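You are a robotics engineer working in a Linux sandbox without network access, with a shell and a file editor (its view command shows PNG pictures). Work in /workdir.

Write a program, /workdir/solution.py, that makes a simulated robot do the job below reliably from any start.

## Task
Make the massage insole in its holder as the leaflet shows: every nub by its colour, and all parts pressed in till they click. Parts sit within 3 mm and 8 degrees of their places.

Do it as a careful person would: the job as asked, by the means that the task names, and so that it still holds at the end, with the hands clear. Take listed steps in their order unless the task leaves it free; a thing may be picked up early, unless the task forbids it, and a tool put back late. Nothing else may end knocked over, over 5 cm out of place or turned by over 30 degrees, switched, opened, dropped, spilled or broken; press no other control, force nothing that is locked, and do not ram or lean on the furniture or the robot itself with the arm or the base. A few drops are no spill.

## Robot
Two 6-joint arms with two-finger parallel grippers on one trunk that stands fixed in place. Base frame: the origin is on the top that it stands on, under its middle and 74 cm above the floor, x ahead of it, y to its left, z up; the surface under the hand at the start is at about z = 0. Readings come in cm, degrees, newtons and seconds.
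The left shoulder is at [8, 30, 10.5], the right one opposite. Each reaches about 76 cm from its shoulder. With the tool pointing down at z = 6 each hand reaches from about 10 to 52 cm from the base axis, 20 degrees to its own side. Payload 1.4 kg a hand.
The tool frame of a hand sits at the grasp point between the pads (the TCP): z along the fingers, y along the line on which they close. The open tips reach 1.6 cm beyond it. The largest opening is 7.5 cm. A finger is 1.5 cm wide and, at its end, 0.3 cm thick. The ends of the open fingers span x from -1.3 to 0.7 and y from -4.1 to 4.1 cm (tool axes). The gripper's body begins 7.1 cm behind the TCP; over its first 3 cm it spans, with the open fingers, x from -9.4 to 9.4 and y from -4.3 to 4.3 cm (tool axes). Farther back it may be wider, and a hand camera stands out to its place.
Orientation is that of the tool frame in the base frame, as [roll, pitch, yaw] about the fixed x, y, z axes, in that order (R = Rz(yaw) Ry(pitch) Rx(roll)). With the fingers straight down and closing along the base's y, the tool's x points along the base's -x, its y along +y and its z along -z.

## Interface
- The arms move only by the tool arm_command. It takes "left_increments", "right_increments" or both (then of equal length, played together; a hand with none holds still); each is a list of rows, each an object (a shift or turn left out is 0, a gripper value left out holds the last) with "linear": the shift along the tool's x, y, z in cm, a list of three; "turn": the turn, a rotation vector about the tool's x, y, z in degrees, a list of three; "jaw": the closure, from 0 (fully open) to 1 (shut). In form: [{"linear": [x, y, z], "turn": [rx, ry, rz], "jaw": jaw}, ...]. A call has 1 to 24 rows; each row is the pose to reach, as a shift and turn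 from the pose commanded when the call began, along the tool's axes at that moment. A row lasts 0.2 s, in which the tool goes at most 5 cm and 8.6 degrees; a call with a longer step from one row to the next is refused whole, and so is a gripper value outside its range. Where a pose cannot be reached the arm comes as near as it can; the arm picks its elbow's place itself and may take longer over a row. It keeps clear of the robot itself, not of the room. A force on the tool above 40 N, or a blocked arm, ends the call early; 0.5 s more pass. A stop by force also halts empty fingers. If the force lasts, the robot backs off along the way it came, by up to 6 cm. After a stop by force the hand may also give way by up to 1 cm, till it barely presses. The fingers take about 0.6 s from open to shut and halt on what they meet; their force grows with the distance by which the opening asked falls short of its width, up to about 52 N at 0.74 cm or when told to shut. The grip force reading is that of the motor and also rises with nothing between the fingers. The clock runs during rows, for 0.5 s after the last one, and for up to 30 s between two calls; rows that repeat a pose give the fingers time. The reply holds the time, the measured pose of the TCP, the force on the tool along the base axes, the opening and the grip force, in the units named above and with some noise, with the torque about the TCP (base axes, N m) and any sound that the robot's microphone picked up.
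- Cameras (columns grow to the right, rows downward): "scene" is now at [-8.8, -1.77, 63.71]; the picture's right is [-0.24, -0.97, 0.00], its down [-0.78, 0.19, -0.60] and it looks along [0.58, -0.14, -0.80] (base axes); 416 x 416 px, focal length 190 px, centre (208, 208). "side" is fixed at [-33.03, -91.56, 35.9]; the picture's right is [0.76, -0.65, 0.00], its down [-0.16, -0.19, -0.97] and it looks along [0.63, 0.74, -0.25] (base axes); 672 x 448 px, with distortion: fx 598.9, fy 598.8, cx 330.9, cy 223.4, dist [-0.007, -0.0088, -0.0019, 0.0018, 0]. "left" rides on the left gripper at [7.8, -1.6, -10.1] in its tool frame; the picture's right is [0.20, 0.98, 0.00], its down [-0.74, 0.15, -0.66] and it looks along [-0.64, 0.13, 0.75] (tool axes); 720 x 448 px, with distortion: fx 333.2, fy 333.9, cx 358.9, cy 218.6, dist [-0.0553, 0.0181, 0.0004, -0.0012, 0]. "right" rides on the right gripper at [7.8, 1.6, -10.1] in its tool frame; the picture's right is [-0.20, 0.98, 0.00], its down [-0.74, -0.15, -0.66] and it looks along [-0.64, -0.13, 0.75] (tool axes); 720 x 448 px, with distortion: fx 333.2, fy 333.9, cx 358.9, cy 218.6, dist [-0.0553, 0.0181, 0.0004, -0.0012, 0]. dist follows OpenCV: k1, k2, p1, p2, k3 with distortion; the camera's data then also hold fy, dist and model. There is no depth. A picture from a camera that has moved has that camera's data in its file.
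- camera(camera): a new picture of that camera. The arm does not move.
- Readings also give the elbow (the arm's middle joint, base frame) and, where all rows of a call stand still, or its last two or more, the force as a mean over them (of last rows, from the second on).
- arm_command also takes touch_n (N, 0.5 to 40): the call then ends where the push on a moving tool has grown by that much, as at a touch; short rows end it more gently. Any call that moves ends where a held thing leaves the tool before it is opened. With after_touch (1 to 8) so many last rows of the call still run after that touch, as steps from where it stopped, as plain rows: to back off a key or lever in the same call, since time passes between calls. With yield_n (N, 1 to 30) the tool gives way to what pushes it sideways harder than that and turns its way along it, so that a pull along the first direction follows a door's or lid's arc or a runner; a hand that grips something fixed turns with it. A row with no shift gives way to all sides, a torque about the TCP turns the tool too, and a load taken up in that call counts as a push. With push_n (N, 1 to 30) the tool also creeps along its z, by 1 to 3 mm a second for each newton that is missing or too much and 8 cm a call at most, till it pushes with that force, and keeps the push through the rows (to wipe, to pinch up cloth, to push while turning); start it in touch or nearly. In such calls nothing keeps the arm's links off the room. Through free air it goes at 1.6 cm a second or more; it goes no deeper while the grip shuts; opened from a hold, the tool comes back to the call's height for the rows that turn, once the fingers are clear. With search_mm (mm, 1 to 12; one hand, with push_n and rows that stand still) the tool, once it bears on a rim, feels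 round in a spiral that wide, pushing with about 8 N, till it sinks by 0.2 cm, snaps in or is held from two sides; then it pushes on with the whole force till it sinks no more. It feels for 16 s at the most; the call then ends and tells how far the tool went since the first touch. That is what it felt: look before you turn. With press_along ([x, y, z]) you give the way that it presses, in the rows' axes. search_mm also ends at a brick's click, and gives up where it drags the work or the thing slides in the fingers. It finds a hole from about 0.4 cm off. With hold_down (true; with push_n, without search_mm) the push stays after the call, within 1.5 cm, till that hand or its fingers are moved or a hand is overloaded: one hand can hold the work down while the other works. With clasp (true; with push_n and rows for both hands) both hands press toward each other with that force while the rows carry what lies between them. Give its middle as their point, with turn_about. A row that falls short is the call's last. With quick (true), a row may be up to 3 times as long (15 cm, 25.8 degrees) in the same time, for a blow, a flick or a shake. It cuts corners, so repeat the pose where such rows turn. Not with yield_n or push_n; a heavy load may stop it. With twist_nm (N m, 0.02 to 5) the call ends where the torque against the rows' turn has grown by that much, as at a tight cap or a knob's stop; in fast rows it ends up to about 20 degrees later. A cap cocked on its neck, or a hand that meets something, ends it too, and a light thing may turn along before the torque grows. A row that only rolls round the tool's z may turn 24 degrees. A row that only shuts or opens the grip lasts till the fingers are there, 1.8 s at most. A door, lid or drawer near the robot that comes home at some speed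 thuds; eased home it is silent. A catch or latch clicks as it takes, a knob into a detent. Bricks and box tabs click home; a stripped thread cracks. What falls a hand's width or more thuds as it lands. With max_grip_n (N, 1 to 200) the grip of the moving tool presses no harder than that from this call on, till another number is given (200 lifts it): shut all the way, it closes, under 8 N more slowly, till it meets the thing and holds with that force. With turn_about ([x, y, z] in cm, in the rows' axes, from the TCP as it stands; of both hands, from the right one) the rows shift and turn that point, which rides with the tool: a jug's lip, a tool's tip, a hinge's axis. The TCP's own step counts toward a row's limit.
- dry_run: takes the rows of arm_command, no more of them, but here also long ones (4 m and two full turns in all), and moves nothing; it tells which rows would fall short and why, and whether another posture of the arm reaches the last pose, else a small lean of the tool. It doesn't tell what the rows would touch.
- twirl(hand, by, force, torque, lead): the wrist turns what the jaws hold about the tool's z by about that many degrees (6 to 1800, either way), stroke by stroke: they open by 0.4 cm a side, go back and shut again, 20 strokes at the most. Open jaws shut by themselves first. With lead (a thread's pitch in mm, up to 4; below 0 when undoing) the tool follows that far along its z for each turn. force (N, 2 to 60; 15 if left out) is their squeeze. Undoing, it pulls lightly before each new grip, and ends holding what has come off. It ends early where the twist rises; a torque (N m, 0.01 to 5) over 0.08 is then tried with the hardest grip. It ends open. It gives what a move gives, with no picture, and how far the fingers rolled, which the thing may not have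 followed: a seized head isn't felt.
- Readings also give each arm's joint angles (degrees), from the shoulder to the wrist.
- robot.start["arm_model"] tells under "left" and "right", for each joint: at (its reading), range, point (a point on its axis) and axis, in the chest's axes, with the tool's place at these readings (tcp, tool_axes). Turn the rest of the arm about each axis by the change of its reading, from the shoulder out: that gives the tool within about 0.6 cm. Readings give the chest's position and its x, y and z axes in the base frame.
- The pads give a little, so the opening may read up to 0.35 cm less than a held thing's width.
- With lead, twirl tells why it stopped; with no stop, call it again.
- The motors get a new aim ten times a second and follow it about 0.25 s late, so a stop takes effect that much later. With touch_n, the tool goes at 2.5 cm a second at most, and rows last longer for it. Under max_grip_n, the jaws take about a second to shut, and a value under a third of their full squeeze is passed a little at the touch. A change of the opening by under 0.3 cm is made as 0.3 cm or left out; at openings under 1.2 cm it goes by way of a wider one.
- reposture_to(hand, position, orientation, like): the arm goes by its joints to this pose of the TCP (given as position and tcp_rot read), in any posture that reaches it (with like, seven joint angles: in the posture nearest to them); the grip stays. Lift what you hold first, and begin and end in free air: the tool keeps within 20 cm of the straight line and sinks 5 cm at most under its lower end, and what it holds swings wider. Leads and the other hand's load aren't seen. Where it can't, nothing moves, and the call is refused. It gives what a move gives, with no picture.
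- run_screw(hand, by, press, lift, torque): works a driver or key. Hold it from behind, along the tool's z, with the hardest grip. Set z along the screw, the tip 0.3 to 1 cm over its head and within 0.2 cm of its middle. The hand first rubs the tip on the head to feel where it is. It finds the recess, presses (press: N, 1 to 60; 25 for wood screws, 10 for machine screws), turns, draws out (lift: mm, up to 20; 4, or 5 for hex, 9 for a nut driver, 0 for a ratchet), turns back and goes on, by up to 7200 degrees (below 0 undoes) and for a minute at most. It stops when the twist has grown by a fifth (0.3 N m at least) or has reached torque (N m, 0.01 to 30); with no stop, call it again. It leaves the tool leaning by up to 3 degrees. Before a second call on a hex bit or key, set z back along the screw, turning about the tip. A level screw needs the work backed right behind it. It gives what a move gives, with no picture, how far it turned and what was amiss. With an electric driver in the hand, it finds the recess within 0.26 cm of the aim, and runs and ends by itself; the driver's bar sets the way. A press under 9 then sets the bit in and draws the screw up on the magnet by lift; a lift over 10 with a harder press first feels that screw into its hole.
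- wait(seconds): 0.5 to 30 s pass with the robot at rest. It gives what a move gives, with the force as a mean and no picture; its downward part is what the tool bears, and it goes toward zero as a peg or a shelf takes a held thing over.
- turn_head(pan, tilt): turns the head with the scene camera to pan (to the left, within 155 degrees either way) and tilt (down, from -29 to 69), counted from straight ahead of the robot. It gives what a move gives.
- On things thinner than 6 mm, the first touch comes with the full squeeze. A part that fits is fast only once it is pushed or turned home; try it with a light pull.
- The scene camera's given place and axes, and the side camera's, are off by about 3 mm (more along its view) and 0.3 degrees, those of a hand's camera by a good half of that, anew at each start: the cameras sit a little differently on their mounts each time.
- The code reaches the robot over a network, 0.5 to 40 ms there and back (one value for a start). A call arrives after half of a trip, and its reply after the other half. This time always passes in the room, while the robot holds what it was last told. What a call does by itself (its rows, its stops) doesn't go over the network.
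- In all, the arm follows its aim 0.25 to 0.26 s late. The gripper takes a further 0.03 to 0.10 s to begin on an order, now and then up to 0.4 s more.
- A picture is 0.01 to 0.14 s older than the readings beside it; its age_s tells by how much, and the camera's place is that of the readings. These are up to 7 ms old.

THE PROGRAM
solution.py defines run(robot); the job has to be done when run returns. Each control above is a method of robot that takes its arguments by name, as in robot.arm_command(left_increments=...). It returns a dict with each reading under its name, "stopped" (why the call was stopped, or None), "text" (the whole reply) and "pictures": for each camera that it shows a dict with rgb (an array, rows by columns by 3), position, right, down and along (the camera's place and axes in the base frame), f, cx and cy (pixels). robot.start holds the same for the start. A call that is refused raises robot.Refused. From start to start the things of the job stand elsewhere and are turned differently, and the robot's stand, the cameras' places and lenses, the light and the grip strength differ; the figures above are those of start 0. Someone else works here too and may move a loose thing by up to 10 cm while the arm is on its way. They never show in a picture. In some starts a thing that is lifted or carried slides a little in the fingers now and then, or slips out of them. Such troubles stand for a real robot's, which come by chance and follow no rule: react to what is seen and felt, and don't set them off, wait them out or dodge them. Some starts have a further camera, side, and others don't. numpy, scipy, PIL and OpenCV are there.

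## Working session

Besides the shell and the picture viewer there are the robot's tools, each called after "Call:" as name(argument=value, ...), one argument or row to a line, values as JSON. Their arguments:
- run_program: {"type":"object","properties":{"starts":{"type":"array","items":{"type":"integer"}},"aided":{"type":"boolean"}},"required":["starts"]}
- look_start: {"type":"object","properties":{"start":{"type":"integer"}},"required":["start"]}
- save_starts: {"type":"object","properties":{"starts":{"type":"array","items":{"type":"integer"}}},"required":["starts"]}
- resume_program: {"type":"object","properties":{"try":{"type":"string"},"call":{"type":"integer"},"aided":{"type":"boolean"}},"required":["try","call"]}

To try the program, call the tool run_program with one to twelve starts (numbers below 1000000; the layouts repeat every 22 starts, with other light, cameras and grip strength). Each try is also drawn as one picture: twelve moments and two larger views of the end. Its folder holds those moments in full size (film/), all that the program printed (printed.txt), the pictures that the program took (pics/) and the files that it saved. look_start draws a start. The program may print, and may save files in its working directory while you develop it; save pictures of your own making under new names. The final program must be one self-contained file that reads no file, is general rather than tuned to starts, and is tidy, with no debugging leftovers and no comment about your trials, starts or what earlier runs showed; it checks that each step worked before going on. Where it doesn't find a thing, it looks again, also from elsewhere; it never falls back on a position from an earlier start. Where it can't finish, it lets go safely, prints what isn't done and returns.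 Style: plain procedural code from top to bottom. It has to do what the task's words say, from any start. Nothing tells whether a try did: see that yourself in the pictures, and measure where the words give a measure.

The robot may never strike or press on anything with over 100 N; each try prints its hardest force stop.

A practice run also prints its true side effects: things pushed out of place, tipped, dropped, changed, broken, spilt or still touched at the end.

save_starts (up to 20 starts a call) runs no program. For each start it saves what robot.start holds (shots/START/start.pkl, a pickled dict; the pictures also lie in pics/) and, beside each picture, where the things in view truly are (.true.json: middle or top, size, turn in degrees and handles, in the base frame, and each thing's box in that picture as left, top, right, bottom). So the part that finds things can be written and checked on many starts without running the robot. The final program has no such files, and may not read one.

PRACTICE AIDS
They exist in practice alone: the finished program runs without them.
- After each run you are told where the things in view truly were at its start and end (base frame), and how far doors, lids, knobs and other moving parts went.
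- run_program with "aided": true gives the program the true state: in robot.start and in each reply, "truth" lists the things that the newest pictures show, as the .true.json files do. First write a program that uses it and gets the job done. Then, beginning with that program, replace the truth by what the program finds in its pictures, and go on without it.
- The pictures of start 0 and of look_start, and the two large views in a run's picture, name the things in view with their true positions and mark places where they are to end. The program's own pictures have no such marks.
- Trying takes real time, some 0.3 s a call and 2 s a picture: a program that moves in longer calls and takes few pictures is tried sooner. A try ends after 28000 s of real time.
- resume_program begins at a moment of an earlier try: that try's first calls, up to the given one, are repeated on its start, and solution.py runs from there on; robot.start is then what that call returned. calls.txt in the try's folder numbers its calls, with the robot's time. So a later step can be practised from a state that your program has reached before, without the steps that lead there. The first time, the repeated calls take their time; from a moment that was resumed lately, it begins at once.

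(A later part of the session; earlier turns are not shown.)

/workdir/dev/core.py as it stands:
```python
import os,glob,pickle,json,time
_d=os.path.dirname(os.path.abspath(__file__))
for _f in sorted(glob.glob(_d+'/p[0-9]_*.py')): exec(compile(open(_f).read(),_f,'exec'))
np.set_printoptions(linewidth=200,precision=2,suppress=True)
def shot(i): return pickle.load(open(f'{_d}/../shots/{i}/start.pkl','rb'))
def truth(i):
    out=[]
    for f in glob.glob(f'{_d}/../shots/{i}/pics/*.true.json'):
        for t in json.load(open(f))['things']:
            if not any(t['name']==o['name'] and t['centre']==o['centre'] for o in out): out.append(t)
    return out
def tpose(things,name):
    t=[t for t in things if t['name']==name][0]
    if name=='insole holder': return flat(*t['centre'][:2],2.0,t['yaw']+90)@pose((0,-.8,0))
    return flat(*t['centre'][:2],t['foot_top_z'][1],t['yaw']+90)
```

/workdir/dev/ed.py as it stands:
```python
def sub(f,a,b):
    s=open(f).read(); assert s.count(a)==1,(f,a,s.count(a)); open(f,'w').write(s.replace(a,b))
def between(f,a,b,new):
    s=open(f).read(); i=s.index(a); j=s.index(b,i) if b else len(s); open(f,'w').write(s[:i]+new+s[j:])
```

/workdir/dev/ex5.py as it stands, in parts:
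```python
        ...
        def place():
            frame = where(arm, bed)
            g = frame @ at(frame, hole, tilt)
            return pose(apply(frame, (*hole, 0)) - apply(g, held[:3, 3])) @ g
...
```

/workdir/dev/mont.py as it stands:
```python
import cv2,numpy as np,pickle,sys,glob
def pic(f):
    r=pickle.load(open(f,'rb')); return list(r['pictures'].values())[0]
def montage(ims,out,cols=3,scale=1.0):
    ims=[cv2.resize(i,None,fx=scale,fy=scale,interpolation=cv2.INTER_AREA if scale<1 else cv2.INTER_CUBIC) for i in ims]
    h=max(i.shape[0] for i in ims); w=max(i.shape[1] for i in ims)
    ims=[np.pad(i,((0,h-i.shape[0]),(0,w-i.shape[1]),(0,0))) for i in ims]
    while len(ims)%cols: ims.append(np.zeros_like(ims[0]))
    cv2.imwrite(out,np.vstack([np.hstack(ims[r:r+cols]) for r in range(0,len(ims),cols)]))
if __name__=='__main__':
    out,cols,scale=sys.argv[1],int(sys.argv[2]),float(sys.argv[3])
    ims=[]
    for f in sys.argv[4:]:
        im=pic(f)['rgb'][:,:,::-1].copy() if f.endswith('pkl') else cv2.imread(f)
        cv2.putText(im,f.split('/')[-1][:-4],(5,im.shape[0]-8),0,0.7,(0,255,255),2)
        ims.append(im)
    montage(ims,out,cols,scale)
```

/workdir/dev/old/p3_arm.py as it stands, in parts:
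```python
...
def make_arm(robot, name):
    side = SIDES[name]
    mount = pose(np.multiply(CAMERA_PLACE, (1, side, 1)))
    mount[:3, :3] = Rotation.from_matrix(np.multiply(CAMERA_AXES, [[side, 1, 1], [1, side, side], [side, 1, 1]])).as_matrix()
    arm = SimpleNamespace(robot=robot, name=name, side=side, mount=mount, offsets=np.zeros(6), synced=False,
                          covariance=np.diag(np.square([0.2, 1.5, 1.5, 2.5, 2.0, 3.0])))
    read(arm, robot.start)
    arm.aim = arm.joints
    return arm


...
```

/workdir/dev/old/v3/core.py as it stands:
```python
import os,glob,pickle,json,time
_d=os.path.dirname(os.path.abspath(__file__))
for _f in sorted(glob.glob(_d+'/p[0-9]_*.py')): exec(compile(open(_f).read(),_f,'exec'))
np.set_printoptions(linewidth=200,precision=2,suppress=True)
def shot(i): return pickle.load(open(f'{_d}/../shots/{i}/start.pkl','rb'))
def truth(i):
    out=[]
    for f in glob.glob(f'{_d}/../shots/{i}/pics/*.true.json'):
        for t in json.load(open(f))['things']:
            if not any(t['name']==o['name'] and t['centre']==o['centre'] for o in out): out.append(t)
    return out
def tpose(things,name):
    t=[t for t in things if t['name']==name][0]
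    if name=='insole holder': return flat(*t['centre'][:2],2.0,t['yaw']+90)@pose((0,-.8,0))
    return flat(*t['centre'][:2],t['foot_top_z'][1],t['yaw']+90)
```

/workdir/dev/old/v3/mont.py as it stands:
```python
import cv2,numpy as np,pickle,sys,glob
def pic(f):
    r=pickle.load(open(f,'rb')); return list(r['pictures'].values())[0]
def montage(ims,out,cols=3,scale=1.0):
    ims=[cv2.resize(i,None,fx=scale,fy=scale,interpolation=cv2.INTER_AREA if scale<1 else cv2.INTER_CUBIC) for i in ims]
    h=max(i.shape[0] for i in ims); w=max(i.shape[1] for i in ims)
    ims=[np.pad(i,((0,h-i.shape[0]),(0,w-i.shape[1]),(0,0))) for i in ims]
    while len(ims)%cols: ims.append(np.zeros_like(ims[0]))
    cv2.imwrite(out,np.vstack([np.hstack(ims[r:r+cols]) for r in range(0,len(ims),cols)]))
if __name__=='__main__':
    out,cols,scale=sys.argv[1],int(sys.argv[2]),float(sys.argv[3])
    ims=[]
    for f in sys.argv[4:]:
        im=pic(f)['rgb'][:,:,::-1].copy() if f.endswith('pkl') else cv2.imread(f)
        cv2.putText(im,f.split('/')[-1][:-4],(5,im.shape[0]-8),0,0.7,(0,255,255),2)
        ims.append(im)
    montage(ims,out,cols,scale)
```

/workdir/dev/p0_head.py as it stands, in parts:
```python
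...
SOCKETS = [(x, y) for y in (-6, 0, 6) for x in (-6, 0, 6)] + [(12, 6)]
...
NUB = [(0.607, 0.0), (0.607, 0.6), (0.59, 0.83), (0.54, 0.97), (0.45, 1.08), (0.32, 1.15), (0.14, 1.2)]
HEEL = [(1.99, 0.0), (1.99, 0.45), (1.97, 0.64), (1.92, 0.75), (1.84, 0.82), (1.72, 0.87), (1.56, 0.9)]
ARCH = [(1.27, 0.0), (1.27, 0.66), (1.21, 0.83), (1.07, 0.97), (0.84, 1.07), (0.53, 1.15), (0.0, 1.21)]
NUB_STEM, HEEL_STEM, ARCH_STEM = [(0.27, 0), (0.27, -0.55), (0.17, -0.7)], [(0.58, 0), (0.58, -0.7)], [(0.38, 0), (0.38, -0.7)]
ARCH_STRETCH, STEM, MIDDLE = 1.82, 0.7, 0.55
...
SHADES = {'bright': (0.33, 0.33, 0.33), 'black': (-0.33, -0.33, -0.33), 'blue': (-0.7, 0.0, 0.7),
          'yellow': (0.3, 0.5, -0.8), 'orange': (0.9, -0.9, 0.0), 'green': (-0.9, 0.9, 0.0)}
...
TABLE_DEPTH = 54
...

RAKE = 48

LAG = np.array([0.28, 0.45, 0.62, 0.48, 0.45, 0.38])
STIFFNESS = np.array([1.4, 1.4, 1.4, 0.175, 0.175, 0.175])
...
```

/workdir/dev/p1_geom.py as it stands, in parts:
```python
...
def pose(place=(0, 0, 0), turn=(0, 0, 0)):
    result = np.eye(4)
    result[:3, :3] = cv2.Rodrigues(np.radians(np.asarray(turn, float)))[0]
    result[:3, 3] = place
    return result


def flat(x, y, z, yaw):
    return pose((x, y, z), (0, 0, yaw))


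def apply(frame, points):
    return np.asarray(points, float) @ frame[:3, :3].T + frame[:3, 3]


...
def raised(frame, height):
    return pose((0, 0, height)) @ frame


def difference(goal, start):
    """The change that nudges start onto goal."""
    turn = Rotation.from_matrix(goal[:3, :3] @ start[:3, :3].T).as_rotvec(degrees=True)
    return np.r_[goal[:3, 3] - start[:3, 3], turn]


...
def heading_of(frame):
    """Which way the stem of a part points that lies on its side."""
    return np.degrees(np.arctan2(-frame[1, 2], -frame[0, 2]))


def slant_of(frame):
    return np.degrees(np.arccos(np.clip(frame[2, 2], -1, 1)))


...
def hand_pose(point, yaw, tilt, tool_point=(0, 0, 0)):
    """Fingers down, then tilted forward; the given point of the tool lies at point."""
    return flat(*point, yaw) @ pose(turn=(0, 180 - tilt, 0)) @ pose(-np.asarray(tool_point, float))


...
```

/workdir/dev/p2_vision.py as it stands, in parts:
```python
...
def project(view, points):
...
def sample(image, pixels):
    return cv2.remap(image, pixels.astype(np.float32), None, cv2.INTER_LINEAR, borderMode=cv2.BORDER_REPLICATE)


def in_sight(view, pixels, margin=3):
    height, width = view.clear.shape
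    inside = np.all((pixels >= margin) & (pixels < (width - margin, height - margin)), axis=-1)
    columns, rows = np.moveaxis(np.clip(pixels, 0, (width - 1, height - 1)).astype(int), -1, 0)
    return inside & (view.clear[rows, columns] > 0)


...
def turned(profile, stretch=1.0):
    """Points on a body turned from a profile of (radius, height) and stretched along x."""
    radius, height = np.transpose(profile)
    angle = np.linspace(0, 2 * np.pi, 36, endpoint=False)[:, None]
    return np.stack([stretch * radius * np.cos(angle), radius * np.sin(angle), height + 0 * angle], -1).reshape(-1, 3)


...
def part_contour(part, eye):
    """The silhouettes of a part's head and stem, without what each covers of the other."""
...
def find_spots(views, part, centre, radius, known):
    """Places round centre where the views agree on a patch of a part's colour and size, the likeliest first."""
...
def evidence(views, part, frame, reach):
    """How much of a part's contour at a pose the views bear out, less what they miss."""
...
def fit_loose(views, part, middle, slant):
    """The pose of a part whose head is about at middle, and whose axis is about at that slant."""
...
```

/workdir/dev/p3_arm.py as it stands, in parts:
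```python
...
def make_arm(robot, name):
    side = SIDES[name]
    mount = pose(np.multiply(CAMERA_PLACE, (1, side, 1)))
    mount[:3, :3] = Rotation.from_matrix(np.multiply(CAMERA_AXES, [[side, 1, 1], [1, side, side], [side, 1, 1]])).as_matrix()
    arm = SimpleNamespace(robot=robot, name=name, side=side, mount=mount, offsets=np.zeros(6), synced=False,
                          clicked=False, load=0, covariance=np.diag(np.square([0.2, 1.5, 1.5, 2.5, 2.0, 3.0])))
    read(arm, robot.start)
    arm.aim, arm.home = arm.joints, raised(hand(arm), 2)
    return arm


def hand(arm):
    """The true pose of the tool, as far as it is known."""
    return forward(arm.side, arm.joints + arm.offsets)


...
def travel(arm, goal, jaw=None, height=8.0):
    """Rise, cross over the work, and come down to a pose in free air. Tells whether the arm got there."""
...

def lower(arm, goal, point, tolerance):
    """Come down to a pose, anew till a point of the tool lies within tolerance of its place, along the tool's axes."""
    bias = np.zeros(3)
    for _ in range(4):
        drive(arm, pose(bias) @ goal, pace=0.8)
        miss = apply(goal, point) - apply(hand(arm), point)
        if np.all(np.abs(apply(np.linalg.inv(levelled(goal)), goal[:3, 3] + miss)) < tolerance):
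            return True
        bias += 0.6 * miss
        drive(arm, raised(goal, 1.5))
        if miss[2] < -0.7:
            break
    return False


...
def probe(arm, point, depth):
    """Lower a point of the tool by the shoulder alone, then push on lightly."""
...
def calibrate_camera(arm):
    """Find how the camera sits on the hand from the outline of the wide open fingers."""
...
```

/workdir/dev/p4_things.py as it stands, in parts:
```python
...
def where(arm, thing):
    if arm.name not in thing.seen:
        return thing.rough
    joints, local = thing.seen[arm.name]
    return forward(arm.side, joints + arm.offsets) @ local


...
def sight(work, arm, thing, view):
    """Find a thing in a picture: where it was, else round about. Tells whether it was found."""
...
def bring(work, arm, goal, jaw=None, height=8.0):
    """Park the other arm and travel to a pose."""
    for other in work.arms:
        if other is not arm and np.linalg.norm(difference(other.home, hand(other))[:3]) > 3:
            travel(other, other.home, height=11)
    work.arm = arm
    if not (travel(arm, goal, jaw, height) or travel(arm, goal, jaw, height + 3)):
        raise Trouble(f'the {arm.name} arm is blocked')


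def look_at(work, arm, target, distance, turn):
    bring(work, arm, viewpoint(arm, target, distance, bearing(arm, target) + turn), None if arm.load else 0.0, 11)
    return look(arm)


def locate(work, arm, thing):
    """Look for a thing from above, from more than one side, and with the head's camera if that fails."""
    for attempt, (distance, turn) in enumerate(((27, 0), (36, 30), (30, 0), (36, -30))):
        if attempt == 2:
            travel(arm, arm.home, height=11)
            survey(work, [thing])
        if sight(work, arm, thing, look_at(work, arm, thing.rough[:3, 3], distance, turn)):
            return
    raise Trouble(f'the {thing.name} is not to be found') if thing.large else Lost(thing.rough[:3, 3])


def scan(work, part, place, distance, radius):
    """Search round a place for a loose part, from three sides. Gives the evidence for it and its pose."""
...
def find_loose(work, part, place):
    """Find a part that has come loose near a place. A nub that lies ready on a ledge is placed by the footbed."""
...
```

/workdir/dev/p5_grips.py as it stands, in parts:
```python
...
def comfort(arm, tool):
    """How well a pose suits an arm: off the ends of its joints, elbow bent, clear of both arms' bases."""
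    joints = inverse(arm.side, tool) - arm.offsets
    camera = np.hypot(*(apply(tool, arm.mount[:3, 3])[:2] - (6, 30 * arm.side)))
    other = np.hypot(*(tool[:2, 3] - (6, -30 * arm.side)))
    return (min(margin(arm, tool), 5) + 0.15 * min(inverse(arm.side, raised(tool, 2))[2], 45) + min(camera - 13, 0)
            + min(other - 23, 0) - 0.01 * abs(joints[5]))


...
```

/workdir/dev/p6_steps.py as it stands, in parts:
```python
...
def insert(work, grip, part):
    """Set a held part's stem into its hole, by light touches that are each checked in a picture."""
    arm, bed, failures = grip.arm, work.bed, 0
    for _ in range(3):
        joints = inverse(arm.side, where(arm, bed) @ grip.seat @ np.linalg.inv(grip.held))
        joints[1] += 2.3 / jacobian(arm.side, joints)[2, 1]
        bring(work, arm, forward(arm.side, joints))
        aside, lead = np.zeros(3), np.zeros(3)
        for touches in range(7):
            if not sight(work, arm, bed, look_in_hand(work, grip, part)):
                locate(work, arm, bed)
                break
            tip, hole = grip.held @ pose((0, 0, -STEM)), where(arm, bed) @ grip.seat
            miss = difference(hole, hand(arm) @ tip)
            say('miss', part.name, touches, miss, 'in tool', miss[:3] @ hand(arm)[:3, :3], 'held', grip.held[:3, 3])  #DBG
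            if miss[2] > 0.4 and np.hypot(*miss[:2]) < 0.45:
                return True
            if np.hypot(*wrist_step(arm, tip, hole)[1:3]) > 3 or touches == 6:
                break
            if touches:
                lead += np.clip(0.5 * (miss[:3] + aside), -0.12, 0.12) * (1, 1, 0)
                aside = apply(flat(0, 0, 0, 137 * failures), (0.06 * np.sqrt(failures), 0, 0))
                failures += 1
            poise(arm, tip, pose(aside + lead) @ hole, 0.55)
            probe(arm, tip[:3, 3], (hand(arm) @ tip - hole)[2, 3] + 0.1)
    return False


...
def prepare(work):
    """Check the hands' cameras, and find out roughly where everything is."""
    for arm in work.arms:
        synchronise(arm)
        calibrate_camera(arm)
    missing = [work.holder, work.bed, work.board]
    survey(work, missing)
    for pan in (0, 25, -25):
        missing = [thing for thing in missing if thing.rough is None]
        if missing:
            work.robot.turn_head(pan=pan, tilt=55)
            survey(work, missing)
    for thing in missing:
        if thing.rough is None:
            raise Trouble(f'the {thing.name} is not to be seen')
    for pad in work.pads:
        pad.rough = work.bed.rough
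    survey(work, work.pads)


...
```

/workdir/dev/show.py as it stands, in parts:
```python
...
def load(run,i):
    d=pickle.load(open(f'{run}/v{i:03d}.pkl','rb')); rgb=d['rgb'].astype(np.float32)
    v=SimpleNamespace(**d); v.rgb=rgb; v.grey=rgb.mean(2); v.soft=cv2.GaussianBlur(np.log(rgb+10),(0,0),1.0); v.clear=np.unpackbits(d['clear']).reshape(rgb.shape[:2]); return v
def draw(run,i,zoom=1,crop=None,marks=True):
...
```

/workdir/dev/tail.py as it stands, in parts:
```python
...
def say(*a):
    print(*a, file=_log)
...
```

```bash
cd /workdir/dev; cat > d5.py <<'E'
from show import *
import re
def mk(name):
    c={'heel':'green','arch':'orange'}.get(name.split()[0],name.split()[0])
    body=turned(HEEL) if c=='green' else turned(ARCH,ARCH_STRETCH) if c=='orange' else turned(NUB)
    stem=turned(NUB_STEM) if 'nub' in name else turned(HEEL_STEM) if c=='green' else turned(ARCH_STEM,4)
    return SimpleNamespace(name=name,colour=c,body=body,stem=stem,half_size=body[:,:2].max(0),nub='nub' in name)
def scans(run):
    looks=[]; out=[]
    for l in open(run+'/log.txt'):
        if l.startswith('LOOK'): looks.append(int(l.split()[1]))
        m=re.match(r'scan (\w+ \w+) \[(.*?)\] \[(.*?)\] slant (\S+) heading (\S+)',l)
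        if m: out.append((m.group(1),looks[-3:],np.array(m.group(3).split(),float),float(m.group(4)),float(m.group(5))))
    return out
def overlay(run,i,v,part,fr,zoom=3,half=(40,32),at=None):
    c=np.clip(project(v,apply(fr,(0,0,.3)) if at is None else at).astype(int),half,np.array((720,448))-half); im=draw(run,i,zoom,(c[0]-half[0],c[1]-half[1],c[0]+half[0],c[1]+half[1]),False)
    for p in project(v,apply(fr,part_contour(part,apply(np.linalg.inv(fr),v.camera[:3,3]))[0][:,:3])): cv2.circle(im,tuple((((p-(c-half)+.5)*zoom-.5)*16).astype(int).tolist()),10,(0,0,255),-1,cv2.LINE_AA,4)
    return im
if __name__=='__main__':
    run='/workdir/runs/022_start0'; ims=[]
    for name,idx,mid,sl,hd in scans(run)[:2]:
        part=mk(name); views=[load(run,i) for i in idx]
        spots=find_spots(views,part,mid,2,[np.zeros(3)]); print(idx,np.array(spots))
        for s in (0,90):
            fr=fit_loose(views,part,spots[0],s); print(s,[round(evidence(views,part,fr,r),2) for r in (4,8)],apply(fr,(0,0,.55)),slant_of(fr),heading_of(fr))
            ims+=[overlay(run,i,v,part,fr) for i,v in zip(idx,views)]
    montage(ims,'/workdir/tmp/a.png',6)
E
python3 d5.py
```

```text
[16, 17, 18] [[ 25.03 -17.43   3.8 ]
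 [ 24.78 -18.43   3.4 ]
 [ 26.03 -17.18   2.2 ]
 [ 27.03 -18.93   4.2 ]
 [ 24.03 -17.68   4.2 ]]
0 [np.float64(0.47), np.float64(0.48)] [ 25.2  -17.46   3.9 ] 19.143527922343605 -71.39521314847721
90 [np.float64(0.56), np.float64(0.57)] [ 25.29 -17.42   3.7 ] 87.20992548224915 -117.14986561172572
[19, 20, 21] [[ 25.4  -17.79   4.2 ]
 [ 24.65 -18.54   4.2 ]
 [ 26.4  -17.54   0.6 ]
 [ 27.15 -19.04   4.2 ]
 [ 25.65 -18.79   1.4 ]]
0 [np.float64(0.43), np.float64(0.47)] [ 25.4  -17.79   3.97] 14.064847082162558 -75.09581275438707
90 [np.float64(0.4), np.float64(0.5)] [ 25.45 -17.9    3.45] 90.42927713812284 -118.13329519087102
```

View /workdir/tmp/a.png

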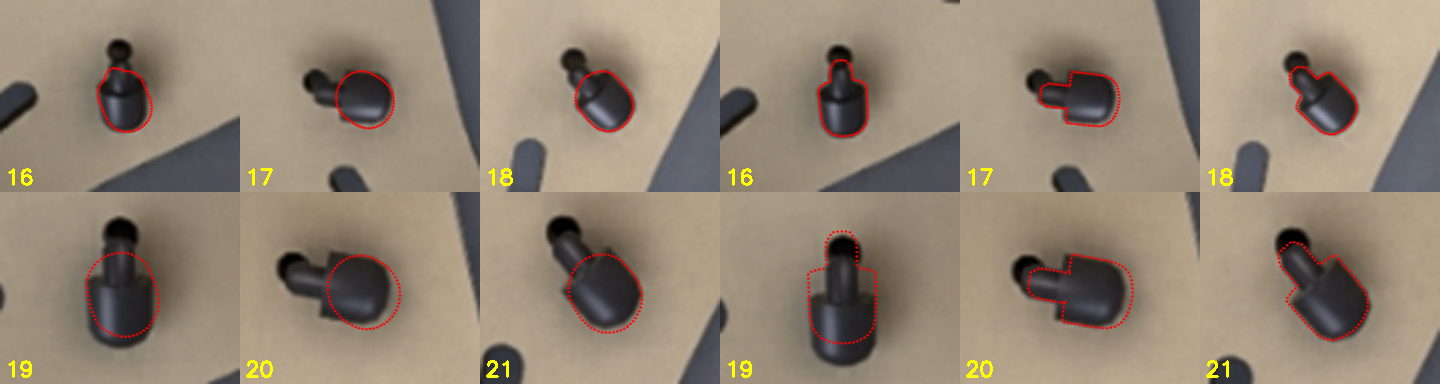

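```bash
cd /workdir/dev; cat > d6.py <<'E'
from d5 import *
cases=[]
for run in sorted(glob.glob('/workdir/runs/020*')):
    for r in pickle.load(open(run+'/drops2.pkl','rb')):
        if 'nub' in r['name']: cases.append((run,r['name'],[i for i,_ in r['views']],np.array(r['true']['centre']),r['true']['tilt']))
for run in sorted(glob.glob('/workdir/runs/02[12]*')):
    for name,idx,mid,sl,hd in scans(run):
        if 'nub' in name: cases.append((run,name,idx,mid,-round(sl)))
out=[]
for run,name,idx,mid,tilt in cases[int(sys.argv[1])::2]:
    part=mk(name); views=[load(run,i) for i in idx]
    spot=find_spots(views,part,mid,1.5,[np.zeros(3)])[0]
    fr=[fit_loose(views,part,spot,s) for s in (0,90)]
    ev=np.array([[evidence(views,part,f,r) for f in fr] for r in (4,8,12)])
    print(run[-10:],name[:6],idx,'tilt',tilt,'|',*ev,'slants %.0f %.0f'%(slant_of(fr[0]),slant_of(fr[1])),'z %.1f %.1f'%tuple(apply(f,(0,0,.55))[2] for f in fr))
E
export OMP_NUM_THREADS=1; (python3 d6.py 0 > /workdir/tmp/o0 & python3 d6.py 1 > /workdir/tmp/o1; wait); sort /workdir/tmp/o0 /workdir/tmp/o1
```

```text
020_start0 black  [26, 27, 28] tilt 0 | [0.1  0.15] [0.12 0.2 ] [0.13 0.2 ] slants 7 99 z 2.2 2.3
020_start0 black  [31, 32, 33] tilt 90 | [0.46 0.55] [0.46 0.57] [0.46 0.57] slants 18 92 z 4.0 3.4
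020_start0 black  [46, 47, 48] tilt 90 | [0.51 0.55] [0.54 0.55] [0.54 0.56] slants 28 89 z 3.5 3.3
020_start0 blue n [36, 37, 38] tilt 0 | [0.54 0.32] [0.55 0.42] [0.56 0.43] slants 1 65 z 3.3 2.9
020_start0 blue n [51, 52, 53] tilt 0 | [0.56 0.42] [0.57 0.47] [0.57 0.47] slants 1 64 z 2.2 1.7
020_start0 yellow [41, 42, 43] tilt 0 | [0.49 0.25] [0.51 0.38] [0.51 0.39] slants 2 113 z 3.9 3.2
020_start0 yellow [56, 57, 58] tilt 90 | [0.33 0.53] [0.33 0.55] [0.33 0.55] slants 10 88 z 4.0 3.2
020_start3 black  [26, 27, 28] tilt 0 | [0.4  0.17] [0.41 0.2 ] [0.41 0.2 ] slants 18 96 z 2.9 2.7
020_start3 black  [31, 32, 33] tilt 90 | [0.32 0.43] [0.33 0.44] [0.33 0.44] slants 13 89 z 2.4 1.7
020_start3 black  [46, 47, 48] tilt 0 | [0.36 0.34] [0.53 0.35] [0.56 0.35] slants 1 80 z 4.1 4.3
020_start3 blue n [36, 37, 38] tilt 90 | [0.45 0.61] [0.46 0.64] [0.46 0.64] slants 8 95 z 0.9 0.5
020_start3 blue n [51, 52, 53] tilt 90 | [0.44 0.6 ] [0.45 0.62] [0.45 0.62] slants 27 98 z 1.2 0.4
020_start3 yellow [41, 42, 43] tilt 0 | [0.51 0.32] [0.52 0.37] [0.52 0.37] slants 2 81 z 4.0 4.1
020_start3 yellow [56, 57, 58] tilt 152 | [0.53 0.48] [0.54 0.49] [0.54 0.49] slants 21 72 z 2.3 1.4
020_start7 black  [30, 31, 32] tilt 0 | [0.53 0.34] [0.53 0.36] [0.53 0.36] slants 0 82 z 3.4 3.6
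020_start7 black  [35, 36, 37] tilt 90 | [0.41 0.52] [0.41 0.53] [0.41 0.53] slants 19 91 z 4.2 3.3
020_start7 black  [50, 51, 52] tilt 90 | [0.53 0.61] [0.55 0.61] [0.55 0.61] slants 23 90 z 3.2 3.3
020_start7 blue n [40, 41, 42] tilt 90 | [0.42 0.63] [0.43 0.63] [0.43 0.64] slants 22 92 z 3.7 3.2
020_start7 blue n [55, 56, 57] tilt 90 | [0.47 0.62] [0.47 0.64] [0.47 0.64] slants 40 90 z 1.2 0.2
020_start7 yellow [45, 46, 47] tilt 90 | [0.45 0.5 ] [0.45 0.5 ] [0.45 0.5 ] slants 16 89 z 0.7 0.2
020_start7 yellow [60, 61, 62] tilt 90 | [0.37 0.55] [0.37 0.57] [0.38 0.57] slants 17 91 z 4.0 3.2
020_start9 black  [24, 25, 26] tilt 0 | [0.57 0.35] [0.58 0.4 ] [0.58 0.4 ] slants 1 73 z 3.7 3.5
020_start9 black  [29, 30, 31] tilt 0 | [0.52 0.42] [0.54 0.44] [0.54 0.45] slants 0 102 z 4.1 4.0
020_start9 black  [44, 45, 46] tilt 0 | [0.52 0.39] [0.53 0.4 ] [0.54 0.4 ] slants 0 80 z 4.1 4.3
020_start9 blue n [34, 35, 36] tilt 90 | [0.44 0.59] [0.45 0.66] [0.45 0.66] slants 31 92 z 3.8 3.2
020_start9 blue n [49, 50, 51] tilt 90 | [0.15 0.41] [0.34 0.51] [0.42 0.61] slants 34 91 z 3.3 3.4
020_start9 yellow [39, 40, 41] tilt 90 | [0.38 0.61] [0.39 0.62] [0.39 0.62] slants 13 91 z 2.3 1.4
020_start9 yellow [54, 55, 56] tilt 90 | [0.4  0.54] [0.45 0.58] [0.45 0.58] slants 28 91 z 3.3 3.3
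021_start0 black  [11, 12, 13] tilt -90 | [0.52 0.59] [0.52 0.59] [0.52 0.59] slants 15 90 z 3.8 3.6
021_start0 black  [14, 15, 16] tilt -88 | [0.49 0.51] [0.51 0.51] [0.51 0.52] slants 12 88 z 3.9 3.5
021_start0 black  [20, 21, 22] tilt -91 | [0.34 0.44] [0.34 0.44] [0.34 0.44] slants 19 91 z 3.2 2.7
021_start0 black  [23, 24, 25] tilt -91 | [0.32 0.39] [0.32 0.39] [0.32 0.39] slants 19 91 z 3.2 2.5
021_start0 black  [30, 31, 32] tilt -93 | [0.4  0.49] [0.41 0.49] [0.41 0.49] slants 17 93 z 3.1 2.8
021_start0 black  [33, 34, 35] tilt -93 | [0.39 0.51] [0.39 0.51] [0.39 0.51] slants 22 93 z 3.0 2.6
021_start0 black  [42, 43, 44] tilt -90 | [0.45 0.67] [0.45 0.67] [0.45 0.67] slants 17 90 z 3.8 3.4
021_start0 black  [45, 46, 47] tilt -93 | [0.48 0.65] [0.48 0.66] [0.48 0.66] slants 12 93 z 4.5 3.5
021_start0 black  [51, 52, 53] tilt -94 | [0.41 0.5 ] [0.41 0.51] [0.41 0.51] slants 17 94 z 3.2 2.9
021_start0 black  [54, 55, 56] tilt -93 | [0.38 0.52] [0.38 0.52] [0.38 0.52] slants 21 93 z 3.0 2.7
021_start0 black  [58, 59, 60] tilt -94 | [0.42 0.51] [0.42 0.51] [0.42 0.51] slants 17 94 z 3.2 2.9
021_start0 black  [61, 62, 63] tilt -94 | [0.38 0.51] [0.38 0.51] [0.38 0.51] slants 23 94 z 2.9 2.7
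021_start0 black  [70, 71, 72] tilt -90 | [0.47 0.62] [0.47 0.62] [0.47 0.62] slants 19 90 z 3.9 3.6
021_start0 black  [73, 74, 75] tilt -95 | [0.47 0.59] [0.47 0.59] [0.47 0.59] slants 22 94 z 3.9 3.5
021_start0 black  [79, 80, 81] tilt -95 | [0.41 0.49] [0.41 0.49] [0.41 0.49] slants 16 95 z 3.2 3.0
021_start0 black  [82, 83, 84] tilt -94 | [0.37 0.49] [0.37 0.49] [0.37 0.49] slants 23 94 z 3.0 2.7
021_start0 black  [86, 87, 88] tilt -93 | [0.42 0.51] [0.42 0.51] [0.42 0.51] slants 17 93 z 3.2 2.9
021_start0 black  [89, 90, 91] tilt -94 | [0.38 0.5 ] [0.38 0.5 ] [0.38 0.5 ] slants 22 94 z 3.0 2.7
021_start3 black  [100, 101, 102] tilt -95 | [0.37 0.44] [0.37 0.44] [0.37 0.44] slants 22 95 z 3.0 2.5
021_start3 black  [104, 105, 106] tilt -95 | [0.36 0.48] [0.36 0.48] [0.36 0.48] slants 24 94 z 2.9 2.5
021_start3 black  [107, 108, 109] tilt -94 | [0.32 0.45] [0.35 0.45] [0.35 0.45] slants 17 94 z 3.7 2.6
021_start3 black  [111, 112, 113] tilt -92 | [0.36 0.44] [0.36 0.44] [0.36 0.44] slants 24 93 z 2.9 2.5
021_start3 black  [114, 115, 116] tilt -93 | [0.38 0.46] [0.39 0.47] [0.39 0.47] slants 23 94 z 3.0 2.6
021_start3 black  [118, 119, 120] tilt -95 | [0.38 0.47] [0.38 0.47] [0.38 0.47] slants 25 95 z 2.8 2.4
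021_start3 black  [121, 122, 123] tilt -94 | [0.33 0.45] [0.34 0.45] [0.34 0.45] slants 15 94 z 3.7 2.5
021_start3 black  [15, 16, 17] tilt -5 | [0.58 0.53] [0.58 0.53] [0.58 0.53] slants 5 108 z 3.6 3.5
021_start3 black  [18, 19, 20] tilt -2 | [0.57 0.44] [0.58 0.46] [0.58 0.46] slants 2 83 z 3.6 3.6
021_start3 black  [60, 61, 62] tilt -92 | [0.5  0.57] [0.5  0.57] [0.5  0.57] slants 20 91 z 3.4 3.3
021_start3 black  [63, 64, 65] tilt -90 | [0.41 0.44] [0.43 0.44] [0.44 0.44] slants 25 72 z 3.3 3.4
021_start3 black  [69, 70, 71] tilt -90 | [0.38 0.46] [0.38 0.46] [0.38 0.46] slants 23 93 z 3.0 2.5
021_start3 black  [72, 73, 74] tilt -92 | [0.39 0.47] [0.39 0.47] [0.39 0.47] slants 26 92 z 3.0 2.6
021_start3 black  [76, 77, 78] tilt -91 | [0.38 0.47] [0.38 0.47] [0.38 0.47] slants 24 91 z 3.0 2.6
021_start3 black  [79, 80, 81] tilt -94 | [0.35 0.47] [0.35 0.47] [0.35 0.47] slants 21 94 z 3.1 2.7
021_start3 black  [83, 84, 85] tilt -94 | [0.38 0.46] [0.38 0.46] [0.38 0.46] slants 24 94 z 2.8 2.4
021_start3 black  [86, 87, 88] tilt -94 | [0.26 0.44] [0.34 0.45] [0.34 0.45] slants 16 94 z 3.7 2.6
021_start3 black  [90, 91, 92] tilt -93 | [0.36 0.45] [0.36 0.45] [0.36 0.45] slants 19 93 z 2.6 2.5
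021_start3 black  [93, 94, 95] tilt -93 | [0.32 0.45] [0.32 0.46] [0.32 0.46] slants 18 94 z 3.1 2.6
021_start3 black  [97, 98, 99] tilt -95 | [0.37 0.45] [0.37 0.45] [0.37 0.45] slants 23 95 z 2.9 2.5
022_start0 black  [16, 17, 18] tilt -87 | [0.47 0.56] [0.48 0.57] [0.48 0.57] slants 19 87 z 3.9 3.7
022_start0 black  [19, 20, 21] tilt -14 | [0.43 0.4 ] [0.47 0.5 ] [0.47 0.5 ] slants 14 90 z 4.0 3.5
022_start0 black  [27, 28, 29] tilt -90 | [0.44 0.62] [0.45 0.62] [0.45 0.62] slants 23 90 z 3.5 3.6
022_start0 black  [30, 31, 32] tilt -89 | [0.46 0.69] [0.47 0.69] [0.47 0.69] slants 14 89 z 3.6 3.4
022_start0 black  [35, 36, 37] tilt -91 | [0.33 0.41] [0.33 0.42] [0.33 0.42] slants 20 91 z 3.3 2.7
022_start0 black  [38, 39, 40] tilt -92 | [0.32 0.4 ] [0.32 0.4 ] [0.32 0.4 ] slants 21 92 z 3.0 2.5
022_start0 black  [43, 44, 45] tilt -96 | [0.43 0.52] [0.43 0.52] [0.43 0.52] slants 17 96 z 3.2 3.0
022_start0 black  [46, 47, 48] tilt -93 | [0.38 0.5 ] [0.38 0.5 ] [0.38 0.5 ] slants 22 93 z 3.0 2.6
022_start3 black  [12, 13, 14] tilt -4 | [0.58 0.54] [0.58 0.54] [0.58 0.54] slants 4 109 z 3.3 3.2
022_start3 black  [15, 16, 17] tilt -3 | [0.57 0.43] [0.59 0.44] [0.59 0.45] slants 2 86 z 3.4 3.2
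022_start3 black  [46, 47, 48] tilt -5 | [0.58 0.53] [0.58 0.53] [0.58 0.53] slants 5 105 z 3.5 3.4
022_start3 black  [49, 50, 51] tilt -2 | [0.59 0.49] [0.59 0.49] [0.59 0.49] slants 2 115 z 3.4 3.3
022_start3 black  [56, 57, 58] tilt -27 | [0.35 0.36] [0.36 0.36] [0.36 0.36] slants 27 67 z 0.9 1.0
022_start3 black  [59, 60, 61] tilt -81 | [0.26 0.28] [0.28 0.29] [0.28 0.29] slants 21 80 z 1.0 1.2
022_start3 black  [63, 64, 65] tilt -29 | [0.36 0.36] [0.36 0.36] [0.36 0.36] slants 29 70 z 1.1 1.2
022_start3 black  [66, 67, 68] tilt -79 | [0.16 0.26] [0.27 0.27] [0.29 0.27] slants 24 79 z 0.8 1.1
022_start3 black  [69, 70, 71] tilt -29 | [0.37 0.37] [0.4  0.39] [0.4  0.39] slants 30 74 z 1.0 0.9
022_start3 black  [72, 73, 74] tilt -18 | [0.29 0.26] [0.29 0.27] [0.29 0.27] slants 22 77 z 1.2 1.2
```

```bash
cd /workdir/dev; grep -l "left the tool" /workdir/runs/*/log.txt | grep -v "02[0-2]_\|019_"; grep -h "left the tool" /workdir/runs/0{0,1[0-8],23}*/log.txt | cut -c1-330; cat > z3.py <<'E'
from d5 import *
run='/workdir/runs/020_start0'; part=mk('black nub'); idx=[26,27,28]; views=[load(run,i) for i in idx]; mid=np.array([24.3,-40.3,1.9])
spots=find_spots(views,part,mid,1.5,[np.zeros(3)]); print(np.array(spots)); ims=[]
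for s in (0,90):
    fr=fit_loose(views,part,spots[0],s); ims+=[overlay(run,i,v,part,fr,2.5,(60,50),mid) for i,v in zip(idx,views)]
montage(ims,'/workdir/tmp/a.png',3)
E
python3 z3.py
```

```text
/workdir/runs/017_start8/log.txt
  send t=233.8 right 7 None  at [42.72  8.45  6.15] slack [0. 0. 0. 0. 0. 0.] F [1.4, 1.0, 1.4] gap 0.0 10.6 stopped in row 1 (right hand): the held thing left the tool; the commanded pose is now the measured one stopped in row 1 (right hand): the held thing left the tool; the commanded pose is now the measured one
[[ 24.8  -39.3    2.6 ]
 [ 23.8  -39.8    3.  ]
 [ 25.55 -40.05   1.8 ]
 [ 24.55 -40.55   0.6 ]
 [ 22.8  -39.55   4.2 ]]
```

View /workdir/tmp/a.png

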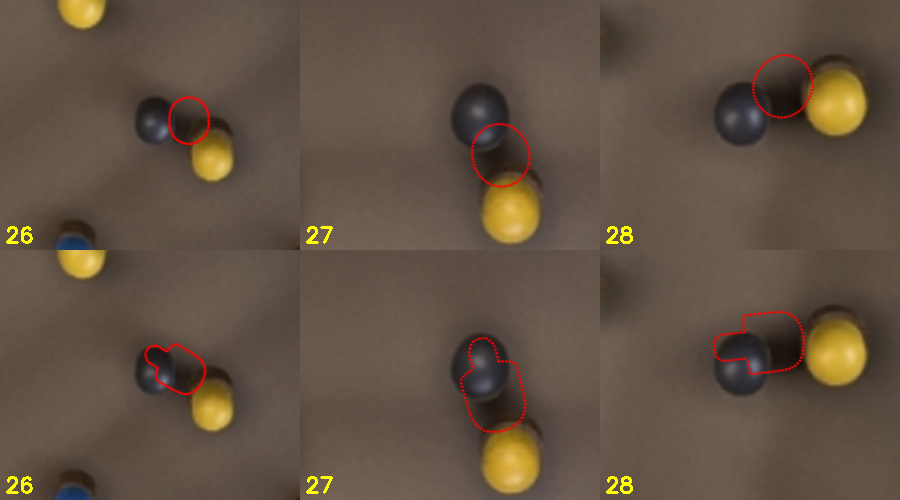

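```bash
cd /workdir/dev; cat ed.py; cat > e1.py <<'E'
from ed import *
# parking
sub('p0_head.py', "RAKE = 48\n\nLAG", """PARK_HEIGHT, PARK_RADIUS, PARK_SWING = 19.0, 30.0, 50.0

RAKE = 48

LAG""")
sub('p3_arm.py', """    arm.aim, arm.home = arm.joints, raised(hand(arm), 2)
""", """    arm.aim = arm.joints
    arm.park = flat(6, 30 * side, 0, PARK_SWING * side) @ hand_pose((PARK_RADIUS, 0, PARK_HEIGHT), 0, 15)
""")
sub('p3_arm.py', """def lower(arm,""", """def parked(arm):
    return np.linalg.norm(difference(arm.park, hand(arm))[:3]) < 3


def park(arm):
    \"\"\"Swing the arm out of the way of the other one and of the head's camera.\"\"\"
    if not parked(arm):
        travel(arm, arm.park, height=PARK_HEIGHT - 2)


def lower(arm,""")
between('p4_things.py', "    for other in work.arms:\n        if other is not arm", "    if not (travel", """    for other in work.arms:
        if other is not arm:
            park(other)
    work.arm, height = arm, PARK_HEIGHT - 2 if parked(arm) else height
""")
sub('p4_things.py', "            travel(arm, arm.home, height=11)\n", "            park(arm)\n")
sub('p6_steps.py', "    travel(arm, arm.home, height=11)\n", "    park(arm)\n")
sub('p6_steps.py', """        calibrate_camera(arm)
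""", """        calibrate_camera(arm)
        park(arm)
""")
sub('p5_grips.py', "min(other - 23, 0)", "min(other - 18, 0)")
# deeper probe
sub('p6_steps.py', "aside, lead = np.zeros(3), np.zeros(3)", "aside, lead, sinking = np.zeros(3), np.zeros(3), False")
sub('p6_steps.py', """            if touches:
                lead""", """            sinking = miss[2] > 0.2 and not sinking
            if sinking:
                probe(arm, tip[:3, 3], 0.3)
                continue
            if touches:
                lead""")
E
python3 e1.py; grep -n "home" p*.py; sed -n '/^def bring/,/^def look_at/p' p4_things.py
```

```text
def sub(f,a,b):
    s=open(f).read(); assert s.count(a)==1,(f,a,s.count(a)); open(f,'w').write(s.replace(a,b))
def between(f,a,b,new):
    s=open(f).read(); i=s.index(a); j=s.index(b,i) if b else len(s); open(f,'w').write(s[:i]+new+s[j:])
def bring(work, arm, goal, jaw=None, height=8.0):
    """Park the other arm and travel to a pose."""
    for other in work.arms:
        if other is not arm:
            park(other)
    work.arm, height = arm, PARK_HEIGHT - 2 if parked(arm) else height
    if not (travel(arm, goal, jaw, height) or travel(arm, goal, jaw, height + 3)):
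        raise Trouble(f'the {arm.name} arm is blocked')


def look_at(work, arm, target, distance, turn):
```

```bash
cd /workdir/dev; cat > e2.py <<'E'
from ed import *
between('p2_vision.py', "def find_spots(", "def evidence(", '''def taken(places, known):
    """Which places are those of known things, and not well above them."""
    offsets = places[..., None, :] - known
    return np.any((np.hypot(offsets[..., 0], offsets[..., 1]) < 0.9) & (offsets[..., 2] < 1), axis=-1)


def find_spots(views, part, centre, radius, known):
    """Places round centre where the views agree on a patch of a part's colour and size, the likeliest first."""
    steps = np.arange(-radius, radius, 0.25)
    places = np.stack(np.meshgrid(centre[0] + steps, centre[1] + steps, np.arange(0.6, 4.3, 0.4)), -1)
    places = places.reshape(len(steps), -1, 3)
    ring, scores = turned([(1, 0)])[::3, :2], 1.0 * (places[..., 0] < TABLE_DEPTH) * ~taken(places, known)
    for view in views:
        tint, pixels = view.soft @ np.float32(SHADES[part.colour]), project(view, places)
        scale = view.focal / ((places - view.camera[:3, 3]) @ view.camera[:3, 2]).clip(1)[..., None]
        inner, outer = (np.array([sample(tint, pixels + size * scale * point) for point in ring])
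                        for size in (0.65 * part.half_size[1], 1.35 * part.half_size[0]))
        contrast = np.mean(np.tanh((np.minimum(inner, inner.mean(0)) - outer) / 0.25).clip(0), 0)
        scores *= np.where(in_sight(view, pixels), contrast, 0.25)
    spots = []
    for _ in range(6):
        spots.append(places.reshape(-1, 3)[scores.argmax()])
        scores[np.linalg.norm((places - spots[-1])[..., :2], axis=-1) < 0.4 + part.half_size[1]] = 0
    return spots


''')
between('p4_things.py', "def scan(", "def find_loose(", '''def scan(work, part, place, distance, radius):
    """Search round a place for a loose part, from three sides. Gives the evidence for it and its pose."""
    arm, target = work.arm, np.r_[place[:2], max(place[2], 2)]
    views = [look_at(work, arm, target, distance, turn) for turn in (40, -40, 0)]
    for thing in (work.bed, work.board):
        if arm.name in thing.seen and np.linalg.norm(thing.rough[:3, 3] - target) < 22:
            sight(work, arm, thing, views[-1])
    sockets = [(*socket, MIDDLE if socket in work.nubs else -0.9) for socket in SOCKETS]
    seats = [other.seat[:3, 3] + (0, 0, MIDDLE if other.seated else -1) for other in work.parts[1:]]
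    known = np.vstack([apply(where(arm, work.board), sockets), apply(where(arm, work.bed), seats)])[:99 * part.nub]
    found = []
    for spot, slant in product(find_spots(views, part, target, radius, known), (0, 90) if part.nub else (0,)):
        frame = fit_loose(views, part, spot, slant)
        doubt = taken(apply(frame, (0, 0, MIDDLE)), known) + 0.004 * abs(slant_of(frame) - slant) * part.nub
        found.append((evidence(views, part, frame, 10) - doubt, frame))
    score, frame = max(found, key=lambda option: option[0])
    say('scan', part.name, np.array([option[0] for option in found]), apply(frame, (0, 0, MIDDLE)), 'slant %.0f heading %.0f' % (slant_of(frame), heading_of(frame)))  #DBG
    return score, frame


''')
E
python3 e2.py
```

```text
(no output)
```

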